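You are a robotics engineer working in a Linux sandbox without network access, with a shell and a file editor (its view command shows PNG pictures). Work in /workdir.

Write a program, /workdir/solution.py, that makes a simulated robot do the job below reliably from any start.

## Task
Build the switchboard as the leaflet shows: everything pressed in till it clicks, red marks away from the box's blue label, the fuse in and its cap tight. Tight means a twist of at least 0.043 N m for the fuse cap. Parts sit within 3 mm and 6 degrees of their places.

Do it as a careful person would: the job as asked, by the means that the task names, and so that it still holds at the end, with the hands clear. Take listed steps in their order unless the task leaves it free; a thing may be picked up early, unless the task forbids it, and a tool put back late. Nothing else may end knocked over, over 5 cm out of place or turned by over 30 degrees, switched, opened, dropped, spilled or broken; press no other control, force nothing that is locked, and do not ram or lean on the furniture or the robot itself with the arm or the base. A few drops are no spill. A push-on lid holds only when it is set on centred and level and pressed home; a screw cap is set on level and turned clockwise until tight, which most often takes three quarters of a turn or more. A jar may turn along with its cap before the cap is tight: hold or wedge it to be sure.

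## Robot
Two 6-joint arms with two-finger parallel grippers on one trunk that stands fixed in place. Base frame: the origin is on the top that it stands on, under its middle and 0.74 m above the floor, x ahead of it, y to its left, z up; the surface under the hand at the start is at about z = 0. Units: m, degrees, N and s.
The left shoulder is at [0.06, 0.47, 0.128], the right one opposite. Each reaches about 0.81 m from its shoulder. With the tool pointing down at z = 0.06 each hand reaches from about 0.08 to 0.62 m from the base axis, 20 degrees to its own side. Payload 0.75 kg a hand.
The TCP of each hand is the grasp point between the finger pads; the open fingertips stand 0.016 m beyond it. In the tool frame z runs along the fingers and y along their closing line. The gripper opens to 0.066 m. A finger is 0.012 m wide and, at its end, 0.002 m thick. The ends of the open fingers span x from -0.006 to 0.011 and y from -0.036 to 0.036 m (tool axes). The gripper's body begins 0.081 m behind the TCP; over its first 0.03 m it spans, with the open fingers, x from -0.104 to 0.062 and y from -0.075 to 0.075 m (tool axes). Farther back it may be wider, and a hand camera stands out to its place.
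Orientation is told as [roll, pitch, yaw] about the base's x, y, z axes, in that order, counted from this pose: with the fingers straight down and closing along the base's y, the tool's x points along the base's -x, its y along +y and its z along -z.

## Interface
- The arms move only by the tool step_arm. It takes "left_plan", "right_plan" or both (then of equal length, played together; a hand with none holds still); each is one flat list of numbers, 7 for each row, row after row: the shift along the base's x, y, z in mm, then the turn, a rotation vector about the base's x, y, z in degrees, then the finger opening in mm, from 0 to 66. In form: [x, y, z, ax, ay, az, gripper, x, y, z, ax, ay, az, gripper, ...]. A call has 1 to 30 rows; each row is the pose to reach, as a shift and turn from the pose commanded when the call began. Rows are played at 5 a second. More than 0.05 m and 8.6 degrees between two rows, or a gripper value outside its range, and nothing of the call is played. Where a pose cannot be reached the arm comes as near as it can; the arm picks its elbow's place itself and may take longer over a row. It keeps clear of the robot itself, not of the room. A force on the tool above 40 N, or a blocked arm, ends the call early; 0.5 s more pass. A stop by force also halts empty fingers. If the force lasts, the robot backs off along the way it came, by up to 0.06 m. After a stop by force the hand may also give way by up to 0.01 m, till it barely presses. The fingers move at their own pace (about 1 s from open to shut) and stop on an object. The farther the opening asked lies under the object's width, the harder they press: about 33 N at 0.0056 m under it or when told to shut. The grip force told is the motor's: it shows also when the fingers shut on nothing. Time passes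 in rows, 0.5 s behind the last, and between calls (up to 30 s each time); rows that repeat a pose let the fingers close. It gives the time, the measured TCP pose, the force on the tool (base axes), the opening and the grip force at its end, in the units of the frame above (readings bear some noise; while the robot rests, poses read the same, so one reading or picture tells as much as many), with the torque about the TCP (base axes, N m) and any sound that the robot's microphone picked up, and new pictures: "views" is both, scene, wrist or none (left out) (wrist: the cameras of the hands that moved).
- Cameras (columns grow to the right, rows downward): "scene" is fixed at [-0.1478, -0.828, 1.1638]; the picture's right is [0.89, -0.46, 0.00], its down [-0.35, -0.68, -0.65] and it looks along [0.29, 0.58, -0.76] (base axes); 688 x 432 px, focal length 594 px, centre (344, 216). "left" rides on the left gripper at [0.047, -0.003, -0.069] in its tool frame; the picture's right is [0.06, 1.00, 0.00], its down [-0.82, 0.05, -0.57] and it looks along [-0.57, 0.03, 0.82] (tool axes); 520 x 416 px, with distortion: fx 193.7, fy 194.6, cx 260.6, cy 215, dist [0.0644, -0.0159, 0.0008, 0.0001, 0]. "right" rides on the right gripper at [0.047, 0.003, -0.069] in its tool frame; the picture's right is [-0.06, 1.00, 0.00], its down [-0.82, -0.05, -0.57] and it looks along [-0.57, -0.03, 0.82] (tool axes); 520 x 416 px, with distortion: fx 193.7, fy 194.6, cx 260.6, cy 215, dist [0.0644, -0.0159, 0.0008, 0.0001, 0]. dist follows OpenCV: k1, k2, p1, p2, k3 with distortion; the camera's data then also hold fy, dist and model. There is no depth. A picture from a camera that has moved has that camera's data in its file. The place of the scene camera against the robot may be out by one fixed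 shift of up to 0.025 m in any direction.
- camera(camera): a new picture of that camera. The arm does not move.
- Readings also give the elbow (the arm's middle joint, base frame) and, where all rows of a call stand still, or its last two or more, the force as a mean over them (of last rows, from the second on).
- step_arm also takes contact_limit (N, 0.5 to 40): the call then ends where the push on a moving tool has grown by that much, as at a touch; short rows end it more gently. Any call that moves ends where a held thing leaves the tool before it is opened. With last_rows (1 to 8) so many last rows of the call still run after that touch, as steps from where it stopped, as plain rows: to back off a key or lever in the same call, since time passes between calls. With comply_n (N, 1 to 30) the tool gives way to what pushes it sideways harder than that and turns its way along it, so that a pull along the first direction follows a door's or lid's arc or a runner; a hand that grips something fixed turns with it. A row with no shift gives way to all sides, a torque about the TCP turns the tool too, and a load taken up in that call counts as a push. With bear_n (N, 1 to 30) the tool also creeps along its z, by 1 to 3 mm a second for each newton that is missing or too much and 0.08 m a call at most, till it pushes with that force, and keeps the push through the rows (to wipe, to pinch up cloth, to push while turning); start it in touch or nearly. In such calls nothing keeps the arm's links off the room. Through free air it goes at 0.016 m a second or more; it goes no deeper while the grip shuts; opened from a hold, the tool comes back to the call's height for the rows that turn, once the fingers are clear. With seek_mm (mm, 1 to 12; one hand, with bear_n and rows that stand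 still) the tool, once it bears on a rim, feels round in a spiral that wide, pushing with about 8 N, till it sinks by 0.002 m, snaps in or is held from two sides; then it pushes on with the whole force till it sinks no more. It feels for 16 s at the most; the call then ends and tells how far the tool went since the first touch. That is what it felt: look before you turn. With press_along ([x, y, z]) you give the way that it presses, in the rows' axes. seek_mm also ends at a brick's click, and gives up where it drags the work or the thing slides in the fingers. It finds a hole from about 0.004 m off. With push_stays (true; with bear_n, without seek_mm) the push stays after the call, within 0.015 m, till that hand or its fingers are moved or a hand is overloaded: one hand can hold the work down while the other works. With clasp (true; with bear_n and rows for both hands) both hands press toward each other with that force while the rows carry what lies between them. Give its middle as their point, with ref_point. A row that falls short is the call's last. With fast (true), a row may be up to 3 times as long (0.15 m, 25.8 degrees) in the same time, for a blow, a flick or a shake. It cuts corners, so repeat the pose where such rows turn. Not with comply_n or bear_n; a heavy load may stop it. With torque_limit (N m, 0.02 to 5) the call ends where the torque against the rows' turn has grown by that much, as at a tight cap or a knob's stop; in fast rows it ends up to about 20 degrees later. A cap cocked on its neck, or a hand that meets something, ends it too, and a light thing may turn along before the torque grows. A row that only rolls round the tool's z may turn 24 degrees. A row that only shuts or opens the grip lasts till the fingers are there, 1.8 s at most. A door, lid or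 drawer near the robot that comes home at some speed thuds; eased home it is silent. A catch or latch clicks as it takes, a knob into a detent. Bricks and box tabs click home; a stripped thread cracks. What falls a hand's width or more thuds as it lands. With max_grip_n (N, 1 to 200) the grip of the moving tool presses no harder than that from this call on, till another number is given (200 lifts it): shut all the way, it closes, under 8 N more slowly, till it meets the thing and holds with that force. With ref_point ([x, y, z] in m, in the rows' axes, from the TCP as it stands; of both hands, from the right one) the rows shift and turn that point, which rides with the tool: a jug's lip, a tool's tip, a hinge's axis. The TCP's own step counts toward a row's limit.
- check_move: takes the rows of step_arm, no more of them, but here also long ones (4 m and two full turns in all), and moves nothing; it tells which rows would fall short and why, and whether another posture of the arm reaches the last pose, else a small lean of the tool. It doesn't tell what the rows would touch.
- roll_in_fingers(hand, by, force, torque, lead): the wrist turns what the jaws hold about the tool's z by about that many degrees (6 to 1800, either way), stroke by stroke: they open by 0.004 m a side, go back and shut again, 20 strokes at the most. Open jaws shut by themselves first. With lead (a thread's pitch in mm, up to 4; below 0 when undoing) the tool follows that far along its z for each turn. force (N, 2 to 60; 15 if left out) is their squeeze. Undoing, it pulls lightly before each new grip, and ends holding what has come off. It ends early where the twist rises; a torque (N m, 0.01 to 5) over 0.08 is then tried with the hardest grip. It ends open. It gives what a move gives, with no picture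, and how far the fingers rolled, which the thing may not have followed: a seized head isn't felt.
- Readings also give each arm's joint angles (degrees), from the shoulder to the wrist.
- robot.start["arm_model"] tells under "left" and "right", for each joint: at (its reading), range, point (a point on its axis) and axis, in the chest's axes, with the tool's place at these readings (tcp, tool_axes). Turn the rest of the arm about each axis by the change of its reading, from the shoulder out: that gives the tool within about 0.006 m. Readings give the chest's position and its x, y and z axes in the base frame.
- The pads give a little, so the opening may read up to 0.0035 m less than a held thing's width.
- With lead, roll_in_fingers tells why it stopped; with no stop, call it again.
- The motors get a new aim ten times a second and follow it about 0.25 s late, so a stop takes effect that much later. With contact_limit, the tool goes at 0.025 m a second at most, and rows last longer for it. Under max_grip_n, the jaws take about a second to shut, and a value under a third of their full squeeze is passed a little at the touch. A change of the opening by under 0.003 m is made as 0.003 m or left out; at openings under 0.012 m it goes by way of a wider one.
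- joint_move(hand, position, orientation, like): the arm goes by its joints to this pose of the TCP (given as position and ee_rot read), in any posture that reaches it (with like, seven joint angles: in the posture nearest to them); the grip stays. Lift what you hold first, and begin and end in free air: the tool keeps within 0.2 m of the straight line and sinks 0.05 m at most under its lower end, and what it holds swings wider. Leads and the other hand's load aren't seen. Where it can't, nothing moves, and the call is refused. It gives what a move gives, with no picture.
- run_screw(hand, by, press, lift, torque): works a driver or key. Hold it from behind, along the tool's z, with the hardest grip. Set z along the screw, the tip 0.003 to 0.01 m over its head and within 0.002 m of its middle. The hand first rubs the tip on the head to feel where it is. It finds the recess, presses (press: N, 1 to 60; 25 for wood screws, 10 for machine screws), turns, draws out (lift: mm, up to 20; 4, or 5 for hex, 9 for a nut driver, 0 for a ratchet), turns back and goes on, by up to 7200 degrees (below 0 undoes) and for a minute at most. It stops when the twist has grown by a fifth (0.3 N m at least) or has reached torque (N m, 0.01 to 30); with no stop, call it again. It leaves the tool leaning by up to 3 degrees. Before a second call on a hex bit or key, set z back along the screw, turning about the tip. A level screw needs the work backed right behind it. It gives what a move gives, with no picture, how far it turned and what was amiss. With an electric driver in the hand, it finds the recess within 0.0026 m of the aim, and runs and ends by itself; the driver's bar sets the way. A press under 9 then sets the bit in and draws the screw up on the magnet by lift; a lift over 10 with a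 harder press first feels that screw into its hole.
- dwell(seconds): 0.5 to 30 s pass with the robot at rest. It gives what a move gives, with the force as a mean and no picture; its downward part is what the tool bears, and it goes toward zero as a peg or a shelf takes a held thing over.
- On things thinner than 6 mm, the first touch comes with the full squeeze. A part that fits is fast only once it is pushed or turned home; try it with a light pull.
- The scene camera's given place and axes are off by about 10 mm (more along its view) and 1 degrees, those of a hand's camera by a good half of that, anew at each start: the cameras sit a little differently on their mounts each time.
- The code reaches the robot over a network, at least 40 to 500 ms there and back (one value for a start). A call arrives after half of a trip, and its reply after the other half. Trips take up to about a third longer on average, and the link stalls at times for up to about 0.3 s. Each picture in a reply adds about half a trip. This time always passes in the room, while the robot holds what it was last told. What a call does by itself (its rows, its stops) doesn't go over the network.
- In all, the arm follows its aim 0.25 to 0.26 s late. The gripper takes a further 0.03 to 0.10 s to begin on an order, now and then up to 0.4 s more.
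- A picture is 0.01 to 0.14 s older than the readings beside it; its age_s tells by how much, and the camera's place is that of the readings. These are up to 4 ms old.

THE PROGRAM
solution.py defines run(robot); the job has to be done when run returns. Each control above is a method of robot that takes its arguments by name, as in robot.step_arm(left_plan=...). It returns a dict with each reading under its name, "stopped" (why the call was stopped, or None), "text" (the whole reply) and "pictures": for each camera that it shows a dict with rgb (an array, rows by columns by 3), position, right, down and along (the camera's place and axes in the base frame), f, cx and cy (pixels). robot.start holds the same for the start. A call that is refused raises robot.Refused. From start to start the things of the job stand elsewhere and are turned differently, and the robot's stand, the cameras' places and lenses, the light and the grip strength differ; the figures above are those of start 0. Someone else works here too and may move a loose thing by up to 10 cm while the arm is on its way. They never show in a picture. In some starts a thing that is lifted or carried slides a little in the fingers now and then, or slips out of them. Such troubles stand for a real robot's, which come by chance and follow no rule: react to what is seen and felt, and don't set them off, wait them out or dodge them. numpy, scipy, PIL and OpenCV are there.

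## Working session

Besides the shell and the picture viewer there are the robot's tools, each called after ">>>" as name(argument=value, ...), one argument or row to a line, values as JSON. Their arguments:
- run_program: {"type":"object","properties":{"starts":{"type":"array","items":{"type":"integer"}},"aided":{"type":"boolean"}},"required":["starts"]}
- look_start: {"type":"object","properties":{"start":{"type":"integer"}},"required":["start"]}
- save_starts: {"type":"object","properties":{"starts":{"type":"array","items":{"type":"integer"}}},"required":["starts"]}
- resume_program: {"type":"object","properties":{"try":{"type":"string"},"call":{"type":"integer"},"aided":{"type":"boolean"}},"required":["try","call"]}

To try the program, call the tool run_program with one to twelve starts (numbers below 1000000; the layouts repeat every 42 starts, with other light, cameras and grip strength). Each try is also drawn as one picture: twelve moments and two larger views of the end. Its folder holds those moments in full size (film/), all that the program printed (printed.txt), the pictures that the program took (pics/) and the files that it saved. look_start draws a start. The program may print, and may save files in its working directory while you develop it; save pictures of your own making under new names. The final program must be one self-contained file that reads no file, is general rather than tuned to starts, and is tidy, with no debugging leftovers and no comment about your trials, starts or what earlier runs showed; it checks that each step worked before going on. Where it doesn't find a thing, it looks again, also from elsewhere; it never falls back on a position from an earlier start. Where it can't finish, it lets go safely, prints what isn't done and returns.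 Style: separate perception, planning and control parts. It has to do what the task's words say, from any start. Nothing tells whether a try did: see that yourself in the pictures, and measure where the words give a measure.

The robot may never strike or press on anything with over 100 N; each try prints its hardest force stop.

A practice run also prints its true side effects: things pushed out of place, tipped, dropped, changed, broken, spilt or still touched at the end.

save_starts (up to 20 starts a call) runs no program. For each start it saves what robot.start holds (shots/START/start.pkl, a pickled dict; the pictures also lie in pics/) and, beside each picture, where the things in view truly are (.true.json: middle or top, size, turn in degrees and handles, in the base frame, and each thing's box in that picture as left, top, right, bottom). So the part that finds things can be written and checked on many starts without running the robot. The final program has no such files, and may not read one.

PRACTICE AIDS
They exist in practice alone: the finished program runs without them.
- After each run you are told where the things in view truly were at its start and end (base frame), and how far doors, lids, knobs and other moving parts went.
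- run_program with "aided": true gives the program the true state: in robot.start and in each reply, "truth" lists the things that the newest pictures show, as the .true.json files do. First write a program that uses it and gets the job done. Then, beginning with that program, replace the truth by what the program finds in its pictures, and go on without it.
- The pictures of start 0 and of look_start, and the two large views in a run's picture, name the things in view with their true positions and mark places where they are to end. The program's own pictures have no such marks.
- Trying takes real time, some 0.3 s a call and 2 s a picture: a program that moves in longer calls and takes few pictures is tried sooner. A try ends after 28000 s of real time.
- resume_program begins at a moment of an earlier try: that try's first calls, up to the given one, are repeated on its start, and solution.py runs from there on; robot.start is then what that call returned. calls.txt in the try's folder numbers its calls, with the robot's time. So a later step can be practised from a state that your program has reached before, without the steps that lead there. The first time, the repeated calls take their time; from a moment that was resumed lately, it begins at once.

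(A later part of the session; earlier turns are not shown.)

View /workdir/m1.png

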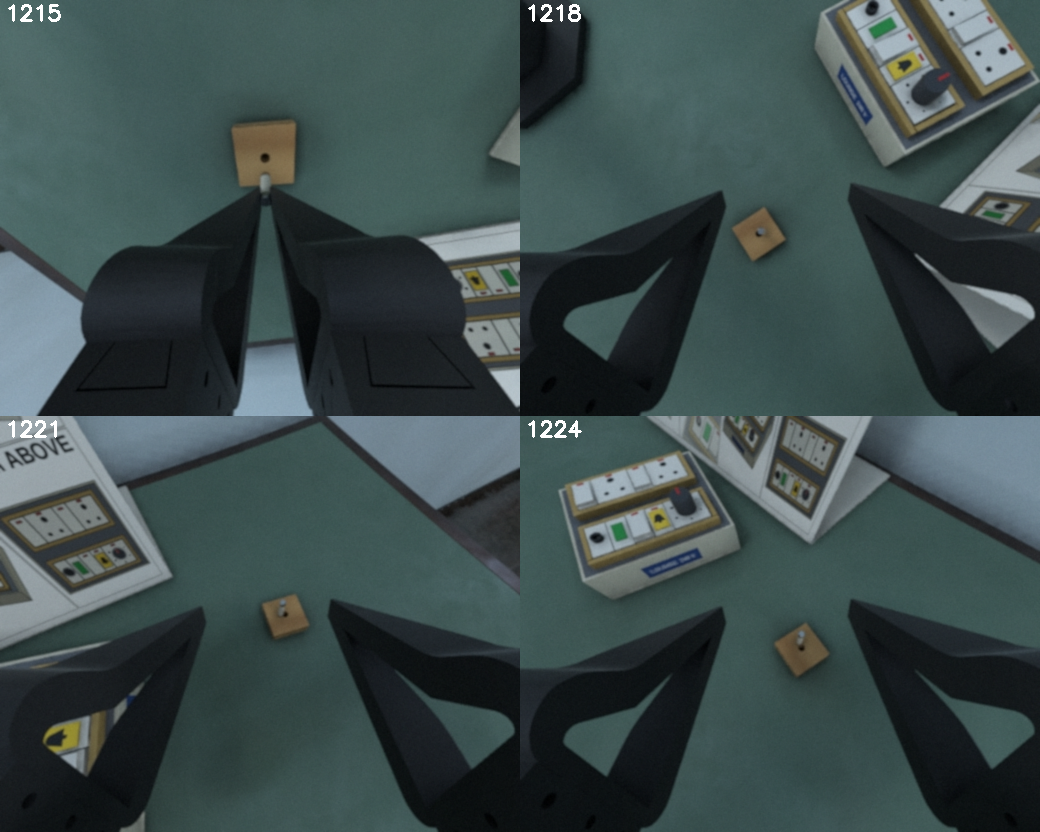

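```bash
cd /workdir; grep -n "^class \|^def " src/30_vision.py; sed -n '/^class Backdrop/,/^def find_mount/p' src/30_vision.py | head -120; cat dev/t53.py; cat dev/x_go.py; grep "FALLEN" runs/044_start329/notes.txt | cut -c1-110 | head -12
```

```text
21:class View:
84:def tones(image):
90:def classify(image):
103:def render(scene, rays):
120:def edge_normals(view, points, steps):
127:def visible_edges(view, shape, pose, others, up):
148:def edge_profiles(view, pixels, normals, contrast, reach):
157:def nearest_peaks(offsets, strength, expected, spread):
168:class EdgeFit:
225:def mark_angle(view, pose):
238:def find_mount(views):
280:def match_template(view, labels, camera, shape, rest, seed, span):
310:class Backdrop:
338:def fit_to_backdrops(backdrops, shape, places, gaps, random):
376:def window(view, shape, pose, margin):
389:class Likeness:
416:def variant_support(view, variants, others):
class Backdrop:
    """A picture held against the known things: how far each pixel speaks for a paint in front of them instead."""

    def __init__(self, view, camera, scene):
        self.view, self.eye, self.back, free = view, camera[:3, 3], inverse(camera), ~view.hidden.ravel()
        self.depth, _, _, colour, normal = render(scene, view.rays(np.indices(view.labels.shape).reshape(2, -1)[::-1].T))
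        surface = 2 * colour.sum(1) + (normal @ camera[2, :3] > 0.7)
        seen, odd = np.reshape(tones(view.image), (3, -1)).T, np.zeros(len(free))

        def oddness(misses):
            return np.minimum(0.5 * (misses ** 2).sum(1), 3)
        for number in np.unique(surface[free]):
            misses = seen[free & (surface == number)] - np.median(seen[free & (surface == number)], 0)
            odd[free & (surface == number)] = oddness(misses / (1.5 * np.median(np.abs(misses), 0) + (0.08, 0.04, 0.04)))
        weight = free * np.where(ndimage.morphological_gradient(surface.reshape(view.labels.shape), 3).ravel(), 0.3, 1)
        self.gain = np.zeros((GREEN + 1, 2, len(free)), np.float32)
        for paint, (*means, scatter) in PAINT_TONES.items():
            self.gain[paint] = [weight * (odd - oddness((seen - mean) / scatter)) for mean in means]

    def evidence(self, points, classes, on_top):
        """How far the picture speaks for paints of these classes at these points."""
        points = apply(self.back, points)
        pixels = np.rint(self.view.project(points)).astype(int)
        inside = ((pixels >= 0) & (pixels < self.view.size)).all(-1)
        cells = (pixels[..., 1] * self.view.size[0] + pixels[..., 0]) * inside
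        return self.gain[classes, on_top, cells] * (inside & (points[..., 2] < self.depth[cells] + 2))


def fit_to_backdrops(backdrops, shape, places, gaps, random):
    """The poses, however tilted and near one of these places, that the pictures agree on best, and their worths."""
    points, normals, classes = shape.surface(random)

    def agreed(each):
        return (np.sum(each, 0) - np.max(each, 0) / 2) / (len(each) - 0.5)

    def worth(poses, count):
        placed, outward = apply(poses, points[:count]), normals[:count] @ np.swapaxes(poses[:, :3, :3], 1, 2)
        on_top = (outward[..., 2] > 0.6).astype(int)
        seen = [(backdrop.evidence(placed, classes[:count], on_top) * (outward * unit(backdrop.eye - placed)).sum(-1).clip(0)).mean(1)
                for backdrop in backdrops]
        room = gaps(placed - 2 * outward)
        sunk, afloat = np.clip(-room, 0, 2).mean(1), np.maximum(room.min(1) - 100 / count - 3, 0)
        return 4 * agreed(seen) - min(count / 40, 4) * sunk - afloat / 20

    def worths(poses, count):
        return np.concatenate([worth(some, count) for some in np.array_split(poses.reshape(-1, 4, 4), poses.size * count // 10 ** 6 + 1)])

    anchors = random.integers(len(points), size=len(places))
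    best = np.argsort(-agreed([backdrop.evidence(places, classes[anchors], 1) for backdrop in backdrops]))[:400]
    best = np.repeat(best, 40)
    anchors = np.array([random.choice(np.flatnonzero(classes == paint), 40) for paint in classes[anchors[best[::40]]]]).ravel()
    tilts = random.normal(size=(len(best), 3)) * random.uniform(0, 0.6 if len(shape.rests) > 1 else 0.3, (len(best), 1))
    turns = turn(tilts) @ turn(random.uniform(0, 2 * np.pi, (len(best), 1)) * Z) @ random.choice(shape.rests, len(best))[:, :3, :3]
    poses, centred = rigid(turns, places[best]) @ shift(-points[anchors]), shift(shape.middle)
    scores = worths(poses, 50)
    for keep, step, count in [(200, 6, 50)] * 2 + [(60, 4, 100)] * 3 + [(24, 2.5, 250)] * 4 + [(16, 1.2, 400)] * 4:
        poses = poses[np.argsort(-scores)[:keep]]
        moves = random.normal(size=(keep, 30, 6)) * random.uniform(0.2, 1, (keep, 30, 1)) * step
        moves[..., 3:] *= 1.5 / shape.radius
        moves[:, 0] = 0
        tries = poses[:, None] @ centred @ twist(moves) @ inverse(centred)
        scores = worths(tries, count).reshape(keep, -1)
        poses, scores = tries[np.arange(keep), scores.argmax(1)], scores.max(1)
    return poses, scores


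def window(view, shape, pose, margin):
    """The pixels round a shape, thinned out where there are many, and the size of their grid."""
    corners = apply(pose, shape.corners)
    if corners[:, 2].max() < 15:
        return np.zeros((0, 2), int), (0, 0), 1
    pixels = view.project(corners[corners[:, 2] >= 15])
    low = np.maximum(pixels.min(0) - margin, 0).astype(int)
    high = np.minimum(pixels.max(0) + margin + 1, view.size).astype(int)
    step = 1 + int(np.sqrt(np.prod(np.maximum(high - low, 0))) / 90)
    columns, rows = (np.arange(a, b, step) for a, b in zip(low, high))
    return lattice(rows, columns)[:, ::-1].astype(int), (len(rows), len(columns)), step


class Likeness:
    """How well the pixels' classes bear out a shape at a pose, among other shapes.

    shown: the share of it that is in view; inside: the share of that which has the right class; bare: the
    share that shows the table instead; around: the share of its surround that shows the table or the others.
    """

    def __init__(self, view, shape, pose, others):
        self.shown = self.inside = self.bare = self.around = self.area = 0.0
        pixels, size, step = window(view, shape, pose, 6)
        if not len(pixels):
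            return
        rays = view.rays(pixels)
        _, item, expected, _, _ = render([(shape, pose), *others], rays)
        whole = render([(shape, pose)], rays)[1] == 0
        seen, free = view.labels[pixels[:, 1], pixels[:, 0]], ~view.hidden[pixels[:, 1], pixels[:, 0]]
        mine = (item == 0) & free
        ring = ndimage.binary_dilation(whole.reshape(size), iterations=max(2, 5 // step))
        ring = (ring & ~ndimage.binary_dilation(whole.reshape(size))).ravel() & free
        if mine.any() and ring.any():
            framed = view.project(apply(pose, shape.points))
            self.shown = mine.sum() / whole.sum() * ((framed > 0) & (framed < view.size)).all(1).mean()
            self.inside, self.bare = np.mean(SUPPORT[expected[mine], seen[mine]] > 0.5), np.mean(seen[mine] == TABLE)
            self.around = np.mean((seen[ring] == TABLE) | (item[ring] > 0))
            self.area = mine.sum() * step ** 2


def variant_support(view, variants, others):
    """For each of several (shape, pose) pairs with one outline, how well its face's markings match the picture."""
    pixels, size, step = window(view, *variants[0], 4)
    rays = view.rays(pixels)
    drawn = [render([variant], rays) for variant in variants]
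    solid = np.all([depth < np.inf for depth, *_ in drawn], 0)
    solid &= (drawn[0][0] < render(others, rays)[0]) & ~view.hidden[pixels[:, 1], pixels[:, 0]]
    face = np.any([normal @ pose[:3, 2] > 0.9 for (*_, normal), (_, pose) in zip(drawn, variants)], 0)
    telling = ndimage.binary_erosion((solid & face).reshape(size))
    if telling.sum() < 20:
        return np.zeros(len(variants))

    def logs(colours, blur):
        return np.log(cv2.GaussianBlur(colours.reshape(*size, 3).astype(np.float32), (0, 0), blur) + 15)[telling]
from t41 import *
ld.fallen_case=lambda *a:0
rows=[]
for n in sys.argv[1:]:
    truth,(w,views,(kind,place))=case('038_start8/fallen_'+n)
    print([(t['name'],np.round(np.array(t['centre'])*1000),t['tilt']) for t in truth if 'cap' in t['name'] or 'holder' in t['name']])
    room=lambda p:60-w.box.shape.distance(apply(inverse(w.box.pose),p))
    pose=w.guess_fallen(views,kind,place,room)
    if pose is not None: rows.append(show(views[-4:],w,SHAPES[kind],pose,40))
cv2.imwrite('m1.png',np.vstack(rows))

def run(robot):
    job = restore('/workdir/runs/CP.pkl', robot)
    for t in job.world.things: t.fallen = getattr(t, "fallen", False)
    job.worker.troubles = Trouble, robot.Refused, np.linalg.LinAlgError
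    job.earlier_clicks = job.worker.clicks()
    for arm in job.worker.arms.values(): arm.adrift = getattr(arm, 'adrift', False)
    for t in job.world.things: t.fallen = getattr(t, "fallen", False)
    job.work(list(job.steps())[-LEFT:])
[561 p132]   FALLEN? bell push 3 0.66 0.45 middle [ 583.65 -278.77   22.93] tilt 115.04
[574 p136]   FALLEN? bell push 6 0.82 0.29 middle [ 589.05 -285.28   20.27] tilt 117.06
[582 p139]   FALLEN? bell push 7 0.23 0.66 middle [ 427.82 -189.35   55.06] tilt 28.87
[595 p143]   FALLEN? bell push 7 0.40 0.25 middle [ 581.04 -225.89   18.07] tilt 99.49
[712 p180]   FALLEN? bell push 4 0.22 0.24 middle [362.99 389.62  19.05] tilt 60.52
[726 p183]   FALLEN? bell push 7 0.06 0.21 middle [ 431.15 -189.88   59.05] tilt 50.25
[734 p186]   FALLEN? bell push 7 0.09 0.39 middle [ 430.45 -182.21   57.92] tilt 56.31
[747 p190]   FALLEN? bell push 7 0.31 0.85 middle [ 429.31 -182.51   57.51] tilt 43.86
[1224 p268]   FALLEN? fuse 3 2.85 0.51 middle [ 565.63 -219.16   16.74] tilt 59.44
[1239 p272]   FALLEN? fuse 6 2.38 0.22 middle [ 575.65 -208.1     9.97] tilt 72.79
[1247 p275]   FALLEN? fuse 7 0.70 0.25 middle [569.67 -39.44   8.49] tilt 66.54
[1356 p312]   FALLEN? fuse 5 0.00 0.00 middle [135.07 459.69  77.78] tilt 90.94
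```

```bash
cd /workdir; ls; ls runs | tail -15; wc -l src/*; cat src/20_parts.py
```

```text
dev
m1.png
pics
runs
shots
solution.py
src
start0
043_start322
043_start323
043_start326
044_start327
044_start328
044_start329
044_start330
044_start331
044_start332
044_start333
044_start334
044_start335
044_start336
044_start337
044_start338
    25 src/00_head.py
   144 src/10_geometry.py
   178 src/20_parts.py
   436 src/30_vision.py
   518 src/35_world.py
   435 src/40_planning.py
   117 src/50_control.py
   506 src/55_skills.py
   232 src/60_job.py
  2591 total
# ======================================================================================================
# The parts, and where the leaflet puts them
# ======================================================================================================

# Classes of pixels, and the paints of the parts: a class and a colour in a white-balanced picture.
TABLE, WHITE, DARK, SLATE, WARM, RED, GREEN = range(7)
PAINT = {'table': (TABLE, (85, 112, 106)), 'white': (WHITE, (165, 172, 176)), 'steel': (WHITE, (110, 125, 140)),
         'dark': (DARK, (46, 48, 56)), 'black': (DARK, (24, 24, 28)), 'slate': (SLATE, (95, 105, 122)),
         'tan': (WARM, (150, 135, 85)), 'wood': (WARM, (160, 125, 80)), 'yellow': (WARM, (165, 153, 54)),
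         'red': (RED, (140, 40, 40)), 'green': (GREEN, (35, 120, 60))}

PITCH, ROW, PLATE_TOP = 22.5, 39.0, 40.0
BODY_HEIGHT, FACE_HEIGHT, KNOB_HEIGHT = 22.0, 31.0, 16.0
NARROW = ('switch', 'fuse holder', 'pilot light', 'bell push')
WIDE = ('socket', 'regulator')


def cuboid(xs, ys, zs):
    return lattice(xs, ys, zs)


def rod(radius, zs, x=0, y=0, sides=16):
    angles = np.arange(sides) * 2 * np.pi / sides
    return np.array([(x + radius * np.cos(a), y + radius * np.sin(a), z) for z in zs for a in angles])


def both(half):
    return -half, half


class Shape:
    """A part as painted convex solids, with points along its edges and the ways in which it can rest.

    With by_hue it is sought by its outer edges alone, and by their change of hue rather than of brightness.
    """

    def __init__(self, solids, rests, turns=1, spacing=2.0, by_hue=False):
        self.turns, self.by_hue, self.paints = turns, by_hue, [paint for paint, _ in solids]
        self.classes = np.array([PAINT[paint][0] for paint, _ in solids])
        self.colours = np.array([PAINT[paint][1] for paint, _ in solids], float)
        self.solids = [corners for _, corners in solids]
        self.corners = np.concatenate(self.solids)
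        self.low, self.high = self.corners.min(0), self.corners.max(0)
        self.middle, self.radius = (self.low + self.high) / 2, norm(self.high - self.low) / 2
        self.rests = [self.resting(turn(np.array(rest) * DEG)) for rest in rests]
        planes, edges = [], []
        for corners in self.solids:
            hull = ConvexHull(corners)
            _, first, face = np.unique(hull.equations.round(4) + 0.0, axis=0, return_index=True, return_inverse=True)
            planes.append(hull.equations[first])
            for one, (triangle, neighbours) in enumerate(zip(hull.simplices, hull.neighbors)):
                for corner, other in enumerate(neighbours):
                    if other > one and face[one] != face[other]:
                        a, b = corners[np.delete(triangle, corner)]
                        count = max(1, round(norm(b - a) / spacing))
                        edges += [(a + (b - a) * (k + 0.5) / count, (b - a) / count,
                                   hull.equations[one, :3], hull.equations[other, :3]) for k in range(count)]
        self.planes = np.concatenate(planes)
        self.owner = np.repeat(np.arange(len(planes)), [len(p) for p in planes])
        self.first_plane = np.searchsorted(self.owner, np.arange(len(planes)))
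        edges = np.array(edges)
        if by_hue:
            edges = edges[(np.abs(edges[:, 0, :2]) > self.high[:2] - 0.1).any(1)]
        self.points, self.steps, self.sides = edges[:, 0], edges[:, 1], edges[:, 2:]

    def resting(self, rotation):
        """The pose in which the part, turned so, lies on the table with its middle over the origin."""
        middle = rotation @ self.middle
        return rigid(rotation, (-middle[0], -middle[1], -(self.corners @ rotation[2]).min()))

    def cast(self, origin, rays):
        """For each ray: how far along it the part is met, on which solid, and the normal there."""
        slope = (self.planes[:, :3] @ rays.T).astype(np.float32)
        slope[slope == 0] = 1e-9
        depth = -(self.planes[:, :3] @ origin + self.planes[:, 3]).astype(np.float32)[:, None] / slope
        entries = np.where(slope < 0, depth, -np.inf)
        near = np.maximum.reduceat(entries, self.first_plane)
        far = np.minimum.reduceat(np.where(slope > 0, depth, np.inf), self.first_plane)
        near[(near > far) | (near < 0)] = np.inf
        solid = near.argmin(0)
        face = np.where(self.owner[:, None] == solid, entries, -np.inf).argmax(0)
        return near.min(0), solid, self.planes[face, :3]

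    def surface(self, random, count=4000):
        """Points strewn over the part's surface, with their normals and classes."""
        samples = []
        for origin in self.middle + 10 * self.radius * unit(random.normal(size=(count // 10, 3))):
            rays = random.uniform(self.middle - self.radius, self.middle + self.radius, (40, 3)) - origin
            depth, solid, normals = self.cast(origin, rays)
            hit = np.isfinite(depth)
            samples.append(np.c_[origin + rays[hit] * depth[hit, None], normals[hit], self.classes[solid[hit]]])
        samples = random.permutation(np.concatenate(samples))
        return samples[:, :3], samples[:, 3:6], samples[:, 6].astype(int)

    def gap(self, points):
        """From the nearest solid's farthest plane: a close lower bound of the distance."""
        return np.maximum.reduceat(points @ self.planes[:, :3].T + self.planes[:, 3], self.first_plane, axis=-1).min(-1)

    def distance(self, points):
        """From the part's bounding box; below zero inside it."""
        beyond = np.abs(points - self.middle) - (self.high - self.low) / 2
        return norm(np.maximum(beyond, 0)) + np.maximum.reduce(list(np.moveaxis(beyond, -1, 0))).clip(max=0)


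def box_shape():
    wall, slot, divider = 3, 19.45, 1.57
    x, y, plate = 88 - wall, 78 - wall, (PLATE_TOP - 12, PLATE_TOP)
    solids = [('white', cuboid(both(88), (s * y, s * 78), (0, PLATE_TOP))) for s in both(1)]
    solids += [('white', cuboid((s * x, s * 88), both(y), (0, PLATE_TOP))) for s in both(1)]
    solids += [('slate', cuboid(both(x), ys, plate)) for ys in ((-y, -ROW - slot), both(ROW - slot), (ROW + slot, y))]
    for row, cuts in ((ROW, (-2, 0, 1)), (-ROW, (-2, -1, 0, 1))):
        bars = [(s * x, s * (3 * PITCH - divider)) for s in both(1)]
        bars += [(cut * PITCH - divider, cut * PITCH + divider) for cut in cuts]
        solids += [('slate', cuboid(xs, (row - slot, row + slot), plate)) for xs in bars]
    return Shape(solids + [('black', cuboid(both(x), both(y), (1, 15)))], [(0, 0, 0)], spacing=3.0)


def module_shape(wide, face, turns=1):
    body, cap = (20.5, 22.2) if wide else (9.3, 11.0)
    foot = cuboid(both(body - 2), both(17.1), [0])
    solids = [('dark', np.concatenate([foot, cuboid(both(body), both(19.1), (3, BODY_HEIGHT))])),
              ('white', cuboid(both(cap), both(22.5), (BODY_HEIGHT, FACE_HEIGHT)))]
    rests = [(0, 0, 0), (0, 85, 0), (0, -85, 0), (80, 0, 0), (-80, 0, 0), (0, 180, 0)]
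    return Shape(solids + face, rests, turns)


def rocker(half, ys, proud):
    """A piece of the switch's sloping rocker."""
    return np.array([(x, y, z) for x in both(half) for y in ys for z in (30, 33.5 - 0.067 * y + proud)])


def frame_shape():
    """The frame's opening widens toward the bottom."""
    bars = [[cuboid(both(74), (s * (22.9 + flare), s * 29.3), zs), cuboid((s * (67.7 + flare), s * 74), both(25), zs)]
            for s in both(1) for flare, zs in ((0, (7, 8)), (2.1, [0]))]
    bars = [np.concatenate(pair) for upper, lower in (bars[:2], bars[2:]) for pair in zip(upper, lower)]
    return Shape([('tan', bar) for bar in bars], [(0, 0, 0)], turns=2, spacing=2.5, by_hue=True)


PRINT = (30, FACE_HEIGHT + 0.1)
BELL = ((5.8, -6.4), (3, 3.5), (1.2, 5.4))
ROUND_RESTS = [(0, 0, 0), (0, 90, 0), (0, 180, 0)]
SHAPES = {
    'box': box_shape(),
    'switch': module_shape(False, [('white', rocker(9.4, both(20.5), 0)), ('red', rocker(4, (15.6, 18.5), 0.1))]),
    'fuse holder': module_shape(False, [('dark', rod(5.9, (30, 35.2)))], turns=2),
    'pilot light': module_shape(False, [('green', cuboid(both(6.3), both(13.1), (30, 32)))], turns=2),
    'bell push': module_shape(False, [('yellow', cuboid(both(9), (-16.6, 13.4), (30, 33.3))),
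                                      ('black', np.concatenate([cuboid(both(half), [y], (33, 33.4)) for half, y in BELL])),
                                      ('red', cuboid(both(3.8), (16.6, 19.5), PRINT))]),
    'socket': module_shape(True, [('red', cuboid(both(3.9), (18.1, 20.9), PRINT)),
                                  ('black', rod(4.1, PRINT, 0, 10.4, 10))]
                           + [('black', rod(2.7, PRINT, x, -11.6, 8)) for x in both(9.55)]),
    'regulator': module_shape(True, [('red', cuboid(both(3.9), (17.2, 20), PRINT)), ('steel', rod(3, (30, 40.5)))]),
    'frame': frame_shape(),
    'knob': Shape([('dark', rod(12.4, (0.1, KNOB_HEIGHT))), ('red', cuboid(both(1.5), (1, 12), (15, 16.1))),
                   ('black', rod(3.3, (0, 1), sides=8))], ROUND_RESTS),
    'fuse cap': Shape([('dark', rod(9.15, (0.1, 17.8))), ('black', rod(6.8, (0, 1), sides=12))], ROUND_RESTS, turns=12),
    'fuse': Shape([('steel', rod(3, (0, 5), sides=12)), ('white', rod(3, (5, 27), sides=12)),
                   ('steel', rod(3, (27, 32), sides=12))], ROUND_RESTS[:2], turns=12, spacing=0.8),
    'block': Shape([('wood', cuboid(both(22), both(22), (0, 15.5)))], [(0, 0, 0)], turns=4),
}
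# The robot's own footings: each arm's plate and column, and the post between the arms.
ARM_FOOT = Shape([('dark', apply(planar(0, 0, np.pi / 8), rod(108, (0, 12), sides=8))), ('dark', rod(61, (0, 85), sides=12))], [], spacing=50)
POST = Shape([('white', rod(50, (0, 30), sides=12)), ('dark', rod(30, (0, 200), sides=8))], [], spacing=50)
FOOTINGS = [(ARM_FOOT, shift(SHOULDER[hand] * (1, 1, 0))) for hand in HANDS] + [(POST, np.eye(4))]
FUSE_IN_BLOCK = shift(5 * Z)

# The modules in the leaflet's order, each with its middle in the box's frame. The blue label is at -y.
SLOTS = [(kind, shift((x * PITCH, y, PLATE_TOP - BODY_HEIGHT))) for kind, x, y in (
    ('switch', -2.5, ROW), ('socket', -1, ROW), ('switch', 0.5, ROW), ('socket', 2, ROW),
    ('fuse holder', -2.5, -ROW), ('pilot light', -1.5, -ROW), ('switch', -0.5, -ROW),
    ('bell push', 0.5, -ROW), ('regulator', 2, -ROW))]
FRAME_SEATS = [shift((0, y, PLATE_TOP)) for y in (ROW, -ROW)]
HOLDER, REGULATOR = 4, 8
# In their modules' frames: the seat of the knob and of the fuse cap, the fuse's seat, and the tops of neck and shaft.
FACE_SEAT, FUSE_SEAT, NECK_TOP, SHAFT_TOP = shift(FACE_HEIGHT * Z), shift(14 * Z), 35.2, 40.5
CAP_ON_NECK, CAP_PITCH = shift(33.5 * Z), 1.4
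```

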